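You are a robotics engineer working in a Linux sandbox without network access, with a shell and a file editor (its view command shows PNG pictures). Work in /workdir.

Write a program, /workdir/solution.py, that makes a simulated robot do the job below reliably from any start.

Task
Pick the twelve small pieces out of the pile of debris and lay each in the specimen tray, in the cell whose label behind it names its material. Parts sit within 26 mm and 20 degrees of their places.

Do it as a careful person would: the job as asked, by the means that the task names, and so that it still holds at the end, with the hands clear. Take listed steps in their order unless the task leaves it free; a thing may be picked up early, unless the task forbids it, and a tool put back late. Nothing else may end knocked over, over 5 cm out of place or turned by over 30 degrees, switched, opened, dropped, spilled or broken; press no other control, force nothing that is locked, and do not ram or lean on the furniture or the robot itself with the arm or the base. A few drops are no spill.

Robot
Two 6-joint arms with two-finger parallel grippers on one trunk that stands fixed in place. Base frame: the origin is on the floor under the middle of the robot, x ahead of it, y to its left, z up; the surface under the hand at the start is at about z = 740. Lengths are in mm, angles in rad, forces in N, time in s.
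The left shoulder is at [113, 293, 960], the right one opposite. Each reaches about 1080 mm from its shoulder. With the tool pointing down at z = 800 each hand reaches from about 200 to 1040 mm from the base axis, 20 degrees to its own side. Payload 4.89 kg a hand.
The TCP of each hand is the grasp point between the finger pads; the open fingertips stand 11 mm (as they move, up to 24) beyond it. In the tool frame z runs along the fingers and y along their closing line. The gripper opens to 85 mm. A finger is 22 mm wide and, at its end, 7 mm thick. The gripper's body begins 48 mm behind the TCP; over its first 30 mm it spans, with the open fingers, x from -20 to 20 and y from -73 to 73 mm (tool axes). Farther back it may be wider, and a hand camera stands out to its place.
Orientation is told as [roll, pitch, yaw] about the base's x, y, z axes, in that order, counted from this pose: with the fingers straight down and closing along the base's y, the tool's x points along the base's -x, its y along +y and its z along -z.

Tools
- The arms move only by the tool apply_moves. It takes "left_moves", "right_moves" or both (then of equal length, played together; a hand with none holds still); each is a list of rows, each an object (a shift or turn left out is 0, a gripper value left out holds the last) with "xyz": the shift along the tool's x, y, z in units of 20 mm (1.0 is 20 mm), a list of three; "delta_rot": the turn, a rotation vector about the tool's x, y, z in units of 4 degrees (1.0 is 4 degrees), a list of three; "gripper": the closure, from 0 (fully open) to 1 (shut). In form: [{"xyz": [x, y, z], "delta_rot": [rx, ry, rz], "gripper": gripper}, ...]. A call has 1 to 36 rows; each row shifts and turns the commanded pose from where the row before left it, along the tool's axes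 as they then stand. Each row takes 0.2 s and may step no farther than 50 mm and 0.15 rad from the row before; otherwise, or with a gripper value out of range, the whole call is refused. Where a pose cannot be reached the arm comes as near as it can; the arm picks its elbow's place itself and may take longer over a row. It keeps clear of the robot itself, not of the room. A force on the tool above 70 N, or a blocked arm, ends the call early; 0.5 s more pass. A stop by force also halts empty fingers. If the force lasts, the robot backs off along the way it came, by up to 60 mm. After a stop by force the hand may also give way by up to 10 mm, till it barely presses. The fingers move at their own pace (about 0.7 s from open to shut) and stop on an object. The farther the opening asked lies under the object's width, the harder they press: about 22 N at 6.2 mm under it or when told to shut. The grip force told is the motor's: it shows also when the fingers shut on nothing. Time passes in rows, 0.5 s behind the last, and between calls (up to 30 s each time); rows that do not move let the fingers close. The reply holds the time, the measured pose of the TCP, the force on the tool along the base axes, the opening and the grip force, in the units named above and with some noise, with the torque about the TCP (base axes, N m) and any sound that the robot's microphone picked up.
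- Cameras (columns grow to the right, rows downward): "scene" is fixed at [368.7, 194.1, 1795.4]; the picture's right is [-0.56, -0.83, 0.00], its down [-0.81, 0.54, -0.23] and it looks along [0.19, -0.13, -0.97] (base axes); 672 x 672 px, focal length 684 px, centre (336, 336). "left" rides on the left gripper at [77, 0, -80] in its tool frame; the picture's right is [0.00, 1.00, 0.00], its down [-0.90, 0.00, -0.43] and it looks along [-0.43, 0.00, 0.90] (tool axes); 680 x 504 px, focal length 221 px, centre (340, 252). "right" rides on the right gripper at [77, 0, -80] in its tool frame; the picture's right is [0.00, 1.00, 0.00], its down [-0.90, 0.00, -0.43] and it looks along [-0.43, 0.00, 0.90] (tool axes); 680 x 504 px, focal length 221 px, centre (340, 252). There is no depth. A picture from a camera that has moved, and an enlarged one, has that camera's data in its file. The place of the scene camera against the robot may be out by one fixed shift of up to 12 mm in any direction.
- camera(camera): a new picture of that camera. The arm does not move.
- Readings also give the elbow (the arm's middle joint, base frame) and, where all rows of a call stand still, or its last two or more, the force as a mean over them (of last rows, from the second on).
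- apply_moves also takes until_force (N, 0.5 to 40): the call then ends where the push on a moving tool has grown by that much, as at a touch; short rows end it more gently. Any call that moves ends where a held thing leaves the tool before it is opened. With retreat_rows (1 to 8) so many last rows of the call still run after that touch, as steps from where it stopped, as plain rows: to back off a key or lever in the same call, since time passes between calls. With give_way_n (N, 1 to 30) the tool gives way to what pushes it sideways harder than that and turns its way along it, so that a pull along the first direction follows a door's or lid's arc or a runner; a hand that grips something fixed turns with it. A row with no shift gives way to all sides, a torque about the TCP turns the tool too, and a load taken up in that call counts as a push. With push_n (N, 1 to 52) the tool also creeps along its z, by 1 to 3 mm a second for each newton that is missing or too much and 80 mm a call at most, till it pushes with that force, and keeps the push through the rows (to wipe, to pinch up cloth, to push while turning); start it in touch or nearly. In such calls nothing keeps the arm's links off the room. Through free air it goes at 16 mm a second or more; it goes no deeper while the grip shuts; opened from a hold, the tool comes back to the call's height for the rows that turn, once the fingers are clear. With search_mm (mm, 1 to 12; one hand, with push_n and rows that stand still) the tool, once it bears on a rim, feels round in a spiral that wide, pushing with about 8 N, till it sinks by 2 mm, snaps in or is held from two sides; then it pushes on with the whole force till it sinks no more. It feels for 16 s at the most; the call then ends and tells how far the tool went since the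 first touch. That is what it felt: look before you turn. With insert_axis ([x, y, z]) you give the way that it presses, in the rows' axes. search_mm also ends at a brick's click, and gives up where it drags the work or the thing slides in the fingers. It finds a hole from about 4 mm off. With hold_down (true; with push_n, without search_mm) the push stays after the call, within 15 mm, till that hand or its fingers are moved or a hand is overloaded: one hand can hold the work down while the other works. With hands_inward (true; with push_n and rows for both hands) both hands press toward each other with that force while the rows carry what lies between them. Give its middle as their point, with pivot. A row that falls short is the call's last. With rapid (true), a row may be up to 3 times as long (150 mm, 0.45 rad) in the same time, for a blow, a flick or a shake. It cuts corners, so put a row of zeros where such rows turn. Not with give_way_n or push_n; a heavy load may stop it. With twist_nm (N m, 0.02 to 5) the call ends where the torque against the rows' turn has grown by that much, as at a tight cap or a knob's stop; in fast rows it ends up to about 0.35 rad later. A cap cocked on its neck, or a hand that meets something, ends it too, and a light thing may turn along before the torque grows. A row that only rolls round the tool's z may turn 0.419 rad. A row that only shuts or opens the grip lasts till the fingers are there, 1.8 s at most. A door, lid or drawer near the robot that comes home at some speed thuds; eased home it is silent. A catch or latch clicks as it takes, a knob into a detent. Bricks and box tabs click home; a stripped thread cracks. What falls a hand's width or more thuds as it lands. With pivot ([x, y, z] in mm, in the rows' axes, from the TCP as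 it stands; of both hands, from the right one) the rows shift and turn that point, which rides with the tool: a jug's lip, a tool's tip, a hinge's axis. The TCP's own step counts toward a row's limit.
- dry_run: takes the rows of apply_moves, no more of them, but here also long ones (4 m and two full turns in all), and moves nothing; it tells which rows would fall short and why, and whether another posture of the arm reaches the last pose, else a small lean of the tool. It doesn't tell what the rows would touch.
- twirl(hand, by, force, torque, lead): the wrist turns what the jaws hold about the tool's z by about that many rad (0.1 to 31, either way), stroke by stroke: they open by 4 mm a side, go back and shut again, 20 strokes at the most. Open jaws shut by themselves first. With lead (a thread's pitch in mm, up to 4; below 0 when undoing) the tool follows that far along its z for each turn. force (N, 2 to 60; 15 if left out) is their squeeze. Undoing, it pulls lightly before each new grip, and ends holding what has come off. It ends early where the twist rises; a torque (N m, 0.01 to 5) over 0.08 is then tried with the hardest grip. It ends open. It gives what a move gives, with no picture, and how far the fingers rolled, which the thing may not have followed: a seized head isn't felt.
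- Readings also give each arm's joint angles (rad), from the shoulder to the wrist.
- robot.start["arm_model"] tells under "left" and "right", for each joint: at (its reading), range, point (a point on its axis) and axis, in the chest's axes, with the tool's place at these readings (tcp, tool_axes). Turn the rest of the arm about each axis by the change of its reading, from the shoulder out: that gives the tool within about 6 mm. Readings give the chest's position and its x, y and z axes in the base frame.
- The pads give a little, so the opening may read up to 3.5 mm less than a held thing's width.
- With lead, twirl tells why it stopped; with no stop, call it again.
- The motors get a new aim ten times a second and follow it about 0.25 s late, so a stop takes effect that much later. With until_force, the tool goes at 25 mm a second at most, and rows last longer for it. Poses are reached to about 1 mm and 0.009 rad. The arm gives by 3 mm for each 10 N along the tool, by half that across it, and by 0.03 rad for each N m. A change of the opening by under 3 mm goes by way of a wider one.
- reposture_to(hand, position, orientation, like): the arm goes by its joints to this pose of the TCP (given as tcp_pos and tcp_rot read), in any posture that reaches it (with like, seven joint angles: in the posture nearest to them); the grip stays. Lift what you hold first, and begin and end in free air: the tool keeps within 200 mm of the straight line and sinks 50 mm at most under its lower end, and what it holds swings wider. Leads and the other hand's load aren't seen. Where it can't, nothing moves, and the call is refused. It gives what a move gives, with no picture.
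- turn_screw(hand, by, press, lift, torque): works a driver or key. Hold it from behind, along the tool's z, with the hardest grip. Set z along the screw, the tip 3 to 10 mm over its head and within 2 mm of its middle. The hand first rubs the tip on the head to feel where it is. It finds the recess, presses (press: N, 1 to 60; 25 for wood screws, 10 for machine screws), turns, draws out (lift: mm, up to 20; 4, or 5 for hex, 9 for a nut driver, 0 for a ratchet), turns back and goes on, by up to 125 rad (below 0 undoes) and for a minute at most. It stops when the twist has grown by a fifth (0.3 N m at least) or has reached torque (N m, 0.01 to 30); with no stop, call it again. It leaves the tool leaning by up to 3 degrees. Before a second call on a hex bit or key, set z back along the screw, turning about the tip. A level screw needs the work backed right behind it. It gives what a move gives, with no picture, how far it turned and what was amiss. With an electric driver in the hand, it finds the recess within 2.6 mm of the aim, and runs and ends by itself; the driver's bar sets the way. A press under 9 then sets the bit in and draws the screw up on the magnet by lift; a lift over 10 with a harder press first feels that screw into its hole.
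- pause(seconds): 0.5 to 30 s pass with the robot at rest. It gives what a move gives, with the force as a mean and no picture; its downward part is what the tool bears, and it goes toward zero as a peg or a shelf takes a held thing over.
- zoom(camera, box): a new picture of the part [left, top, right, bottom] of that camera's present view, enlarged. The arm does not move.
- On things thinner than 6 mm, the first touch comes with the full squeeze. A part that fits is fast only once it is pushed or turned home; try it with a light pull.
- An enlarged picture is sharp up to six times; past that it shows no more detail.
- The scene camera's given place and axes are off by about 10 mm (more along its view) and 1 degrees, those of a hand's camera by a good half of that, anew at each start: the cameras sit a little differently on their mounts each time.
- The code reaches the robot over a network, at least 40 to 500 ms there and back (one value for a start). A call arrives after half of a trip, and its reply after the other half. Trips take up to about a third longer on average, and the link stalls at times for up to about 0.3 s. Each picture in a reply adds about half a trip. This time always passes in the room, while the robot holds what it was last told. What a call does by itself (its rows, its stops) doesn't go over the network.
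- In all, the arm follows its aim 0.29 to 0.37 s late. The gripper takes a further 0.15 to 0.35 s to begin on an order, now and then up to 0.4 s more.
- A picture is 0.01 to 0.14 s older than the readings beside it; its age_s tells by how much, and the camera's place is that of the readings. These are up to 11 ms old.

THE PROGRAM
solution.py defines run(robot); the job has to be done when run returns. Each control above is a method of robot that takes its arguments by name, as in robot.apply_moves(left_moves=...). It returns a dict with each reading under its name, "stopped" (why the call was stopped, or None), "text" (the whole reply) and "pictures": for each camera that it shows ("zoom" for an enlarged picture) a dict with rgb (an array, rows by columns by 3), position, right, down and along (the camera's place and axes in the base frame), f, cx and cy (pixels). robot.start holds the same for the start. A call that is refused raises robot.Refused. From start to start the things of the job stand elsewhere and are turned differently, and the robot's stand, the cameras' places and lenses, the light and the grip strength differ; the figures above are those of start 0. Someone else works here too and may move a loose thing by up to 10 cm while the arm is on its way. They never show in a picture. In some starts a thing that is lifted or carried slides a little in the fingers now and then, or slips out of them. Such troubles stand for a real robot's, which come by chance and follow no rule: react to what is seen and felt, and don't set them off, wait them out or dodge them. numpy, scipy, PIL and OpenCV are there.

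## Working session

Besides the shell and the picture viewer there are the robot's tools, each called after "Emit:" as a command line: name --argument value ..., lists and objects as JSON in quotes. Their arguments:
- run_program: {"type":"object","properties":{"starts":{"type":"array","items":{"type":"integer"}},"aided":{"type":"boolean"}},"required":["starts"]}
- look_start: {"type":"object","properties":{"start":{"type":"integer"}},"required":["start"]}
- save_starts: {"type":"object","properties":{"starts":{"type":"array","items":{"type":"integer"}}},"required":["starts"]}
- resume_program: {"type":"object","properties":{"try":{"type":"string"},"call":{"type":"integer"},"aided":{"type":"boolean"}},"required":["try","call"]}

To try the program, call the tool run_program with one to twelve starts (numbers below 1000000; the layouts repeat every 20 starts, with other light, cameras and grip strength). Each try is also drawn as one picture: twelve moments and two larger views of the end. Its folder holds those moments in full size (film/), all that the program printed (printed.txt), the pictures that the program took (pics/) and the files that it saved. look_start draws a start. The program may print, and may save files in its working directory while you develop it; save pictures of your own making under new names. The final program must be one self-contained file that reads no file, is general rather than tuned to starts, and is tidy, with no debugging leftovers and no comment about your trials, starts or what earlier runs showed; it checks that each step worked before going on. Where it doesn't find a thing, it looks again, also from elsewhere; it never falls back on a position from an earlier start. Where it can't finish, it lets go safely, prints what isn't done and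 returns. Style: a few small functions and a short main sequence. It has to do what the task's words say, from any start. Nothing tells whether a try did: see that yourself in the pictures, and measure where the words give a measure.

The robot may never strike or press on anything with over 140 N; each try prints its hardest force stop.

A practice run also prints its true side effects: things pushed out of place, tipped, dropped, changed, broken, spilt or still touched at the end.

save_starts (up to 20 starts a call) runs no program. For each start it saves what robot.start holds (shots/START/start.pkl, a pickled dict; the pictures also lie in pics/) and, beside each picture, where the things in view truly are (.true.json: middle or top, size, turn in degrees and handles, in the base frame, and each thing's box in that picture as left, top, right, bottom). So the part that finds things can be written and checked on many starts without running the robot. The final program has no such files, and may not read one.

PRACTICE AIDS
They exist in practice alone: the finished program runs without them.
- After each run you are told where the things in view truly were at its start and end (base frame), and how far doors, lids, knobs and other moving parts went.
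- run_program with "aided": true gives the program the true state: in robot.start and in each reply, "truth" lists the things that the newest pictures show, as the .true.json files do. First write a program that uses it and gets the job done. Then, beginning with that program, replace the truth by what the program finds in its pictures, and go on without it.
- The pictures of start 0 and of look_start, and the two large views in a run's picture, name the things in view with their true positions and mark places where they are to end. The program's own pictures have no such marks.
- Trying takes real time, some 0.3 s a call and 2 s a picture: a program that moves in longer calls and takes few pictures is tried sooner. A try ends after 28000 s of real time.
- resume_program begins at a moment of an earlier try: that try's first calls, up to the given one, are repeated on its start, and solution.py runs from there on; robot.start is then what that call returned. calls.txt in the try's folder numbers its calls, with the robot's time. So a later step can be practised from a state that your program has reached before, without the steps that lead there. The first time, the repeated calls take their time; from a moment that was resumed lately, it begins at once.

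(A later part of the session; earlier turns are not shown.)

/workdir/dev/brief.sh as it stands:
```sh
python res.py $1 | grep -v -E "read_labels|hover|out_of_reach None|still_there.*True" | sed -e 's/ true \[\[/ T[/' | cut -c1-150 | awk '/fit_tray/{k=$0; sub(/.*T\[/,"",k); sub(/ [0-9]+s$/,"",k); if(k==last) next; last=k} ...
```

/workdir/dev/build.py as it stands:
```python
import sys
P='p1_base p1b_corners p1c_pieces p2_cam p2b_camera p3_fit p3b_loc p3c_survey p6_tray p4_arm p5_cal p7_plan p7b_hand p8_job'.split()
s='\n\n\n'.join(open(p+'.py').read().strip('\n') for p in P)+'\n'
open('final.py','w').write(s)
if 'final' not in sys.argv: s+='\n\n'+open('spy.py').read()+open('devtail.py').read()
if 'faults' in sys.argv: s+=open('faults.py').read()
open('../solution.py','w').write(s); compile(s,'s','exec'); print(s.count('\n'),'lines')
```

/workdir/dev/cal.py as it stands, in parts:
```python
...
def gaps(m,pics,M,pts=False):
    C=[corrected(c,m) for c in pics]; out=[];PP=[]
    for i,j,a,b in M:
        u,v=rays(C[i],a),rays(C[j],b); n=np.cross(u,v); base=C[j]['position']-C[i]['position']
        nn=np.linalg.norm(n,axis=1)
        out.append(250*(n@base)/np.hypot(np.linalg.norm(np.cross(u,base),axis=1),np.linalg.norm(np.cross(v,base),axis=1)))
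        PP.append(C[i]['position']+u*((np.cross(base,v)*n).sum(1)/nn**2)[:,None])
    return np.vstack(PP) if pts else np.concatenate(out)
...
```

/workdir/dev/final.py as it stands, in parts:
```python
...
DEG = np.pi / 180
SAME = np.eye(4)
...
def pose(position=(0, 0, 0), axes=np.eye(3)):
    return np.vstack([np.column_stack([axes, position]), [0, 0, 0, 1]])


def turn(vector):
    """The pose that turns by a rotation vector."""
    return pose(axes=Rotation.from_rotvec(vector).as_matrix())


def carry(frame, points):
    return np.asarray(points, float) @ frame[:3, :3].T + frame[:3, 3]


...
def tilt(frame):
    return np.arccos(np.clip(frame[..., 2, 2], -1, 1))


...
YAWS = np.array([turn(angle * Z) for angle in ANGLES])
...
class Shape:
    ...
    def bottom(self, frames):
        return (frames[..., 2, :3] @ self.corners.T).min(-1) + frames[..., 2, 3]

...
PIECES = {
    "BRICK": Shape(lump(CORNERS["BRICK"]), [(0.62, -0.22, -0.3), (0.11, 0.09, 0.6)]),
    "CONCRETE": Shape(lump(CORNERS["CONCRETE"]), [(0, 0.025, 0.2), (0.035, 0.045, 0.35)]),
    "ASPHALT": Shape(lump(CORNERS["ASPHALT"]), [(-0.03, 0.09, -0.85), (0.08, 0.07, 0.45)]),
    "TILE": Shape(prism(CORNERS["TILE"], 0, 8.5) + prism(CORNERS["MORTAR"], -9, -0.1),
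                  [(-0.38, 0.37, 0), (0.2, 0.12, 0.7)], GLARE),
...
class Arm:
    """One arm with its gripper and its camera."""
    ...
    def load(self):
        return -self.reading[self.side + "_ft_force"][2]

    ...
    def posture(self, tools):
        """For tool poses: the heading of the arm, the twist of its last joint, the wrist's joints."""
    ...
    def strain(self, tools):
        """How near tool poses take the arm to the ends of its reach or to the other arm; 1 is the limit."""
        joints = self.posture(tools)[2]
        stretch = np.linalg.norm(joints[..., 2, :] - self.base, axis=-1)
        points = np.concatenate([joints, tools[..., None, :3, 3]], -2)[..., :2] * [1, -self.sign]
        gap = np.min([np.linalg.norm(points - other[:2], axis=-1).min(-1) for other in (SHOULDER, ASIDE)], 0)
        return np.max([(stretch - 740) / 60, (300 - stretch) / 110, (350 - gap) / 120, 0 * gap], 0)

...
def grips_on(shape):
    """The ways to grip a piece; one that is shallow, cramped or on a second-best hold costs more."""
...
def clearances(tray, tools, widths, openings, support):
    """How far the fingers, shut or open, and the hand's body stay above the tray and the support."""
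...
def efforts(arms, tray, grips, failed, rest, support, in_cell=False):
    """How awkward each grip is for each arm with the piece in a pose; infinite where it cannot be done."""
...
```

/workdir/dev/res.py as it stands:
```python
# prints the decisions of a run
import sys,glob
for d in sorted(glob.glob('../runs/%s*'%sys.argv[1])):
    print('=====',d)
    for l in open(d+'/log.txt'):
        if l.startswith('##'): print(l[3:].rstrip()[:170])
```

```bash
cd /workdir/dev; export OMP_NUM_THREADS=1 OPENBLAS_NUM_THREADS=1; cat > t_side.py <<'EOF'
from final import *
import pickle
D=pickle.load(open('../runs/016_start1222/data.pkl','rb'))
class R: start=pickle.load(open('../shots/2/start.pkl','rb'))
arms=[Arm(R,s) for s in('left','right')]; tray=D['tray']; sh=PIECES['PINE']
for roll in (90,-90):
    F=pose([404.2,347.9,754.2])@turn(-172*DEG*Z)@turn(roll*DEG*X)
    if F[1,2]>0: break
print(F.round(2))
g=grips_on(sh); table=740
e0=efforts(arms,tray,g,[],F,sh.bottom(F))[0]
spots=[np.array(p) for p in([515,91,740.],[499,-72,740.],[470,1,740.],[308,402,740.],[292,291,740.],[516,-248,740.])]
stops=[pose(s-sh.bottom(SAME)*Z)@y for s in spots for y in YAWS[::2]]
e1=np.array([efforts(arms,tray,g,[],s,table)[0] for s in stops]).min(0)
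for k in np.flatnonzero(np.isfinite(e0)):
    t=F@g.frames[k]; u=stops[0]@g.frames[k]
    if np.isfinite(e1[k]): print('lean %.0f/%.0f w %.1f gap %d spare %.1f grip %.2f pick %.2f put %.2f total %.2f'%(180-tilt(t)/DEG,180-tilt(u)/DEG,g.widths[k],g.gaps[k],g.spares[k],g.costs[k],e0[k],e1[k],g.costs[k]+e0[k]+e1[k]), 'cam z %.0f'%carry(t,[77,0,-80])[2], 'strain %.2f twist %.2f'%(arms[0].strain(t),arms[0].posture(t)[1]))
print()
for k in range(len(e0)):
    t=F@g.frames[k]; u=stops[0]@g.frames[k]; a,b=180-tilt(t)/DEG,180-tilt(u)/DEG
    if a<50 and b<62 and g.gaps[k]==12: print('lean %.0f/%.0f w %.1f spare %.1f grip %.2f pick %.2f put %.2f'%(a,b,g.widths[k],g.spares[k],g.costs[k],e0[k],e1[k]),np.round(clearances(tray,t[None],g.widths[[k]],g.widths[[k]]+12,740),1).ravel(),np.round(clearances(tray,u[None],g.widths[[k]],g.widths[[k]]+12,740),1).ravel(),'strain %.2f twist %.2f'%(arms[0].strain(t),arms[0].posture(t)[1]))
EOF
python t_side.py
```

```text
[[-9.900e-01  0.000e+00 -1.400e-01  4.042e+02]
 [-1.400e-01 -0.000e+00  9.900e-01  3.479e+02]
 [ 0.000e+00  1.000e+00  0.000e+00  7.542e+02]
 [ 0.000e+00  0.000e+00  0.000e+00  1.000e+00]]
lean 60/30 w 51.4 gap 12 spare 11.4 grip 1.46 pick 4.03 put 1.12 total 6.60 cam z 870 strain 0.42 twist 0.53
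lean 60/30 w 51.4 gap 6 spare 11.4 grip 1.96 pick 4.03 put 1.12 total 7.10 cam z 870 strain 0.42 twist 0.53
lean 60/30 w 51.4 gap 12 spare 9.9 grip 1.94 pick 3.93 put 1.03 total 6.91 cam z 870 strain 0.42 twist 0.53
lean 60/30 w 51.4 gap 6 spare 9.9 grip 2.44 pick 3.93 put 1.03 total 7.41 cam z 870 strain 0.42 twist 0.53
lean 60/30 w 51.4 gap 12 spare 7.4 grip 3.14 pick 3.78 put 0.91 total 7.83 cam z 872 strain 0.41 twist 0.52
lean 60/30 w 51.4 gap 6 spare 7.4 grip 3.64 pick 3.78 put 0.91 total 8.33 cam z 872 strain 0.41 twist 0.52
lean 60/30 w 51.4 gap 12 spare 5.4 grip 4.46 pick 3.67 put 0.82 total 8.94 cam z 873 strain 0.40 twist 0.52
lean 60/30 w 51.4 gap 6 spare 5.4 grip 4.96 pick 3.67 put 0.82 total 9.44 cam z 873 strain 0.40 twist 0.52
lean 60/30 w 51.4 gap 12 spare 2.9 grip 6.56 pick 3.52 put 0.72 total 10.80 cam z 874 strain 0.39 twist 0.52
lean 60/30 w 51.4 gap 6 spare 2.9 grip 7.06 pick 3.52 put 0.72 total 11.30 cam z 874 strain 0.39 twist 0.52
lean 60/30 w 51.4 gap 12 spare 0.9 grip 8.60 pick 3.41 put 0.65 total 12.67 cam z 875 strain 0.38 twist 0.51
lean 60/30 w 51.4 gap 6 spare 0.9 grip 9.10 pick 3.41 put 0.65 total 13.17 cam z 875 strain 0.38 twist 0.51
lean 30/60 w 51.4 gap 12 spare 4.6 grip 3.14 pick 2.63 put 3.55 total 9.32 cam z 804 strain 0.81 twist -2.08
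lean 30/60 w 51.4 gap 6 spare 4.6 grip 3.64 pick 2.63 put 3.55 total 9.82 cam z 804 strain 0.81 twist -2.08
lean 30/60 w 51.4 gap 12 spare 2.6 grip 4.46 pick 2.54 put 3.44 total 10.43 cam z 805 strain 0.80 twist -2.09
lean 30/60 w 51.4 gap 6 spare 2.6 grip 4.96 pick 2.54 put 3.44 total 10.93 cam z 805 strain 0.80 twist -2.09
lean 30/60 w 51.4 gap 12 spare 0.1 grip 6.56 pick 2.43 put 3.31 total 12.29 cam z 807 strain 0.80 twist -2.09
lean 30/60 w 51.4 gap 6 spare 0.1 grip 7.06 pick 2.43 put 3.31 total 12.79 cam z 807 strain 0.80 twist -2.09

lean 45/45 w 51.4 spare 15.4 grip 1.00 pick inf put inf [0.7 1.7] [-1.5 40.6] strain 0.71 twist -2.33
lean 45/45 w 51.4 spare 12.9 grip 1.06 pick inf put inf [2.5 3.5] [ 0.3 42.3] strain 0.70 twist -2.34
lean 45/45 w 51.4 spare 10.4 grip 1.46 pick inf put 1.33 [4.2 5.3] [ 2.  44.1] strain 0.69 twist -2.34
lean 45/45 w 51.4 spare 8.9 grip 1.94 pick inf put 1.28 [5.3 6.3] [ 3.1 45.1] strain 0.69 twist -2.34
lean 45/45 w 51.4 spare 6.4 grip 3.14 pick inf put 1.20 [7.1 8.1] [ 4.9 46.9] strain 0.68 twist -2.35
lean 45/45 w 51.4 spare 4.4 grip 4.46 pick inf put 1.14 [8.5 9.5] [ 6.3 48.3] strain 0.68 twist -2.35
lean 45/45 w 51.4 spare 1.9 grip 6.56 pick inf put 1.08 [10.2 11.3] [ 8.  50.1] strain 0.67 twist -2.36
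lean 45/45 w 51.4 spare 15.4 grip 1.00 pick inf put inf [ 0.7 42.8] [-1.5 -0.5] strain 0.71 twist 0.81
lean 45/45 w 51.4 spare 12.9 grip 1.06 pick 2.59 put inf [ 2.5 44.5] [0.3 1.3] strain 0.70 twist 0.81
lean 45/45 w 51.4 spare 10.4 grip 1.46 pick 2.48 put inf [ 4.2 46.3] [2.  3.1] strain 0.69 twist 0.80
lean 45/45 w 51.4 spare 8.9 grip 1.94 pick 2.42 put inf [ 5.3 47.3] [3.1 4.1] strain 0.69 twist 0.80
lean 45/45 w 51.4 spare 6.4 grip 3.14 pick 2.32 put inf [ 7.1 49.1] [4.9 5.9] strain 0.68 twist 0.79
lean 45/45 w 51.4 spare 4.4 grip 4.46 pick 2.26 put inf [ 8.5 50.5] [6.3 7.3] strain 0.68 twist 0.79
lean 45/45 w 51.4 spare 1.9 grip 6.56 pick 2.18 put inf [10.2 52.3] [8.  9.1] strain 0.67 twist 0.78
lean 30/60 w 51.4 spare 13.6 grip 1.00 pick inf put inf [ 1.7 37.4] [-1.6 21. ] strain 0.83 twist -2.07
lean 30/60 w 51.4 spare 11.1 grip 1.06 pick 3.01 put inf [ 3.9 39.6] [-0.3 22.3] strain 0.82 twist -2.07
lean 30/60 w 51.4 spare 8.6 grip 1.46 pick 2.86 put inf [ 6.  41.7] [ 0.9 23.5] strain 0.82 twist -2.08
lean 30/60 w 51.4 spare 7.1 grip 1.94 pick 2.77 put inf [ 7.3 43. ] [ 1.7 24.3] strain 0.81 twist -2.08
lean 30/60 w 51.4 spare 4.6 grip 3.14 pick 2.63 put 3.55 [ 9.5 45.2] [ 2.9 25.5] strain 0.81 twist -2.08
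lean 30/60 w 51.4 spare 2.6 grip 4.46 pick 2.54 put 3.44 [11.2 46.9] [ 3.9 26.5] strain 0.80 twist -2.09
lean 30/60 w 51.4 spare 0.1 grip 6.56 pick 2.43 put 3.31 [13.4 49.1] [ 5.2 27.8] strain 0.80 twist -2.09
lean 30/60 w 51.4 spare 13.6 grip 1.00 pick inf put inf [ 1.7 56.5] [ -1.6 -35.3] strain 0.83 twist 1.07
lean 30/60 w 51.4 spare 11.1 grip 1.06 pick 2.16 put inf [ 3.9 58.7] [ -0.3 -34. ] strain 0.82 twist 1.07
lean 30/60 w 51.4 spare 8.6 grip 1.46 pick 2.14 put inf [ 6.  60.8] [  0.9 -32.8] strain 0.82 twist 1.06
lean 30/60 w 51.4 spare 7.1 grip 1.94 pick 2.12 put inf [ 7.3 62.1] [  1.7 -32. ] strain 0.81 twist 1.06
lean 30/60 w 51.4 spare 4.6 grip 3.14 pick 2.10 put inf [ 9.5 64.3] [  2.9 -30.8] strain 0.81 twist 1.06
lean 30/60 w 51.4 spare 2.6 grip 4.46 pick 2.08 put inf [11.2 66. ] [  3.9 -29.8] strain 0.80 twist 1.05
lean 30/60 w 51.4 spare 0.1 grip 6.56 pick 2.06 put inf [13.4 68.2] [  5.2 -28.5] strain 0.80 twist 1.05
```

```bash
cd /workdir/dev; cp ../solution.py old/solution_10of10.py; python build.py
```

```text
1212 lines
```

Emit:
run_program --starts '[2602,3002,3102,3202]' --aided true

```text
start 2602: the program ran to its end; ended at 1234 s after 624 calls; force stops 0; side effects: none; picture: runs/022_start2602/film.png
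truly, at the start (base frame, mm): brick lump middle [464.0, -372.0, 764.0], turned 89.0 degrees; concrete lump middle [516.0, 331.0, 762.0], turned 22.0 degrees; asphalt lump middle [306.0, -401.0, 753.0], turned -65.0 degrees; tile shard middle [515.0, 91.0, 749.0], turned -69.0 degrees; plaster chunk middle [499.0, -72.0, 752.0], turned -113.0 degrees; insulation chunk middle [308.0, 402.0, 756.0], turned -102.0 degrees; pine stub middle [404.0, 348.0, 754.0], turned -172.0 degrees; chipboard corner middle [297.0, -302.0, 749.0], turned 22.0 degrees; waste pipe ring middle [470.0, 1.0, 752.0], turned -90.0 degrees; copper elbow middle [516.0, -248.0, 751.0], turned 69.0 degrees; brass fitting middle [352.0, -480.0, 754.0], turned -123.0 degrees; rusty nut middle [292.0, 291.0, 749.0], turned 13.0 degrees; old slat middle [604.0, -428.0, 776.0], turned -113.0 degrees; long pine slat middle [672.0, -200.0, 756.0], turned -74.0 degrees; old slat middle [692.0, -403.0, 761.0], turned -22.0 degrees; plastic moulding middle [695.0, -249.0, 743.0], turned -135.0 degrees
truly, at the end (base frame, mm): brick lump middle [385.0, 119.0, 763.0], turned 0.0 degrees; concrete lump middle [383.0, 50.0, 763.0], turned 0.0 degrees; asphalt lump middle [385.0, -16.0, 761.0], turned 0.0 degrees; tile shard middle [385.0, -83.0, 757.0], turned 0.0 degrees; plaster chunk middle [384.0, -149.0, 760.0], turned 2.0 degrees; insulation chunk middle [385.0, -216.0, 764.0], turned 1.0 degrees; pine stub middle [302.0, 118.0, 760.0], turned 0.0 degrees; chipboard corner middle [302.0, 50.0, 757.0], turned 0.0 degrees; waste pipe ring middle [300.0, -15.0, 760.0], turned -43.0 degrees; copper elbow middle [305.0, -87.0, 759.0], turned -5.0 degrees; brass fitting middle [300.0, -149.0, 762.0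], turned -60.0 degrees; rusty nut middle [301.0, -221.0, 757.0], turned 0.0 degrees; plastic moulding middle [493.0, 468.0, 779.0], turned -123.0 degrees; faced slab middle [430.0, -568.0, 746.0], turned -151.0 degrees; old slat middle [498.0, 476.0, 770.0], turned -113.0 degrees; plywood slab middle [459.0, 482.0, 758.0], turned -1.0 degrees
All twelve pieces lie in their cells.

start 3002: the program ran to its end; ended at 1316 s after 619 calls; force stops 0; side effects: none; picture: runs/022_start3002/film.png
truly, at the start (base frame, mm): brick lump middle [464.0, -372.0, 764.0], turned 89.0 degrees; concrete lump middle [516.0, 331.0, 762.0], turned 22.0 degrees; asphalt lump middle [306.0, -401.0, 753.0], turned -65.0 degrees; tile shard middle [515.0, 90.0, 749.0], turned -69.0 degrees; plaster chunk middle [499.0, -72.0, 752.0], turned -113.0 degrees; insulation chunk middle [308.0, 402.0, 756.0], turned -102.0 degrees; pine stub middle [404.0, 348.0, 754.0], turned -172.0 degrees; chipboard corner middle [297.0, -302.0, 749.0], turned 22.0 degrees; waste pipe ring middle [470.0, 1.0, 752.0], turned -90.0 degrees; copper elbow middle [516.0, -248.0, 751.0], turned 69.0 degrees; brass fitting middle [352.0, -480.0, 754.0], turned -123.0 degrees; rusty nut middle [292.0, 291.0, 749.0], turned 13.0 degrees; long pine slat middle [673.0, 132.0, 770.0], turned -152.0 degrees; hardboard slab middle [641.0, 110.0, 761.0], turned -119.0 degrees; old slat middle [705.0, 247.0, 788.0], turned -144.0 degrees; long pine slat middle [674.0, 245.0, 773.0], turned -42.0 degrees
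truly, at the end (base frame, mm): brick lump middle [383.0, 117.0, 763.0], turned 0.0 degrees; concrete lump middle [383.0, 51.0, 763.0], turned -1.0 degrees; asphalt lump middle [383.0, -16.0, 761.0], turned 0.0 degrees; tile shard middle [383.0, -83.0, 757.0], turned -1.0 degrees; plaster chunk middle [383.0, -152.0, 760.0], turned 0.0 degrees; insulation chunk middle [383.0, -217.0, 764.0], turned 0.0 degrees; pine stub middle [301.0, 117.0, 760.0], turned 0.0 degrees; chipboard corner middle [302.0, 51.0, 757.0], turned 0.0 degrees; waste pipe ring middle [301.0, -18.0, 760.0], turned -43.0 degrees; copper elbow middle [303.0, -87.0, 759.0], turned -4.0 degrees; brass fitting middle [302.0, -151.0, 762.0], turned -60.0 degrees; rusty nut middle [302.0, -220.0, 757.0], turned 0.0 degrees; plastic moulding middle [492.0, 469.0, 779.0], turned -121.0 degrees; faced slab middle [429.0, -568.0, 746.0], turned -151.0 degrees; old slat middle [497.0, 478.0, 770.0], turned -111.0 degrees; plywood slab middle [459.0, 482.0, 758.0], turned -1.0 degrees
All twelve pieces lie in their cells.

start 3102: the program ran to its end; ended at 1133 s after 572 calls; force stops 0; side effects: none; picture: runs/022_start3102/film.png
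truly, at the start (base frame, mm): brick lump middle [464.0, -372.0, 764.0], turned 89.0 degrees; concrete lump middle [516.0, 331.0, 762.0], turned 22.0 degrees; asphalt lump middle [306.0, -401.0, 753.0], turned -65.0 degrees; tile shard middle [515.0, 91.0, 749.0], turned -69.0 degrees; plaster chunk middle [499.0, -72.0, 752.0], turned -113.0 degrees; insulation chunk middle [308.0, 402.0, 756.0], turned -102.0 degrees; pine stub middle [404.0, 348.0, 754.0], turned -172.0 degrees; chipboard corner middle [297.0, -302.0, 749.0], turned 22.0 degrees; waste pipe ring middle [470.0, 1.0, 752.0], turned -90.0 degrees; copper elbow middle [516.0, -248.0, 751.0], turned 69.0 degrees; brass fitting middle [352.0, -480.0, 754.0], turned -123.0 degrees; rusty nut middle [292.0, 291.0, 749.0], turned 13.0 degrees; old slat middle [604.0, -428.0, 776.0], turned -113.0 degrees; plywood slab middle [449.0, -370.0, 744.0], turned -179.0 degrees; hardboard slab middle [640.0, 111.0, 761.0], turned -119.0 degrees; long pine slat middle [566.0, -507.0, 761.0], turned -159.0 degrees
truly, at the end (base frame, mm): brick lump middle [382.0, 117.0, 763.0], turned 0.0 degrees; concrete lump middle [384.0, 50.0, 763.0], turned 0.0 degrees; asphalt lump middle [382.0, -16.0, 761.0], turned -1.0 degrees; tile shard middle [383.0, -83.0, 757.0], turned 0.0 degrees; plaster chunk middle [383.0, -150.0, 760.0], turned 1.0 degrees; insulation chunk middle [382.0, -217.0, 764.0], turned 2.0 degrees; pine stub middle [301.0, 118.0, 760.0], turned -1.0 degrees; chipboard corner middle [300.0, 51.0, 757.0], turned 0.0 degrees; waste pipe ring middle [301.0, -18.0, 760.0], turned -46.0 degrees; copper elbow middle [304.0, -87.0, 759.0], turned -7.0 degrees; brass fitting middle [300.0, -152.0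, 762.0], turned -60.0 degrees; rusty nut middle [301.0, -220.0, 757.0], turned 0.0 degrees; plastic moulding middle [492.0, 468.0, 779.0], turned -123.0 degrees; faced slab middle [430.0, -568.0, 746.0], turned -151.0 degrees; old slat middle [499.0, 476.0, 770.0], turned -113.0 degrees; plywood slab middle [459.0, 482.0, 758.0], turned -1.0 degrees
All twelve pieces lie in their cells.

start 3202: the program ran to its end; ended at 1295 s after 617 calls; force stops 0; side effects: none; picture: runs/022_start3202/film.png
truly, at the start (base frame, mm): brick lump middle [464.0, -372.0, 764.0], turned 89.0 degrees; concrete lump middle [516.0, 331.0, 762.0], turned 22.0 degrees; asphalt lump middle [306.0, -401.0, 753.0], turned -65.0 degrees; tile shard middle [515.0, 90.0, 749.0], turned -69.0 degrees; plaster chunk middle [499.0, -72.0, 752.0], turned -113.0 degrees; insulation chunk middle [308.0, 402.0, 756.0], turned -102.0 degrees; pine stub middle [404.0, 348.0, 754.0], turned -172.0 degrees; chipboard corner middle [297.0, -302.0, 749.0], turned 22.0 degrees; waste pipe ring middle [470.0, 1.0, 752.0], turned -90.0 degrees; copper elbow middle [516.0, -248.0, 751.0], turned 69.0 degrees; brass fitting middle [352.0, -480.0, 754.0], turned -123.0 degrees; rusty nut middle [292.0, 291.0, 749.0], turned 13.0 degrees; old slat middle [603.0, -428.0, 776.0], turned -113.0 degrees; long pine slat middle [673.0, 132.0, 770.0], turned -152.0 degrees; hardboard slab middle [641.0, 110.0, 761.0], turned -119.0 degrees; old slat middle [705.0, 247.0, 788.0], turned -144.0 degrees
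truly, at the end (base frame, mm): brick lump middle [382.0, 117.0, 763.0], turned 0.0 degrees; concrete lump middle [382.0, 51.0, 763.0], turned 0.0 degrees; asphalt lump middle [384.0, -17.0, 761.0], turned 0.0 degrees; tile shard middle [383.0, -84.0, 757.0], turned 0.0 degrees; plaster chunk middle [383.0, -151.0, 760.0], turned 1.0 degrees; insulation chunk middle [384.0, -218.0, 764.0], turned 0.0 degrees; pine stub middle [302.0, 117.0, 760.0], turned 0.0 degrees; chipboard corner middle [300.0, 50.0, 757.0], turned -1.0 degrees; waste pipe ring middle [301.0, -17.0, 760.0], turned -46.0 degrees; copper elbow middle [303.0, -87.0, 759.0], turned -6.0 degrees; brass fitting middle [300.0, -151.0, 762.0], turned -60.0 degrees; rusty nut middle [300.0, -222.0, 757.0], turned 0.0 degrees; plastic moulding middle [492.0, 467.0, 779.0], turned -123.0 degrees; faced slab middle [429.0, -568.0, 746.0], turned -151.0 degrees; plywood slab middle [459.0, 482.0, 758.0], turned -1.0 degrees; old slat middle [499.0, 476.0, 770.0], turned -115.0 degrees
All twelve pieces lie in their cells.
```

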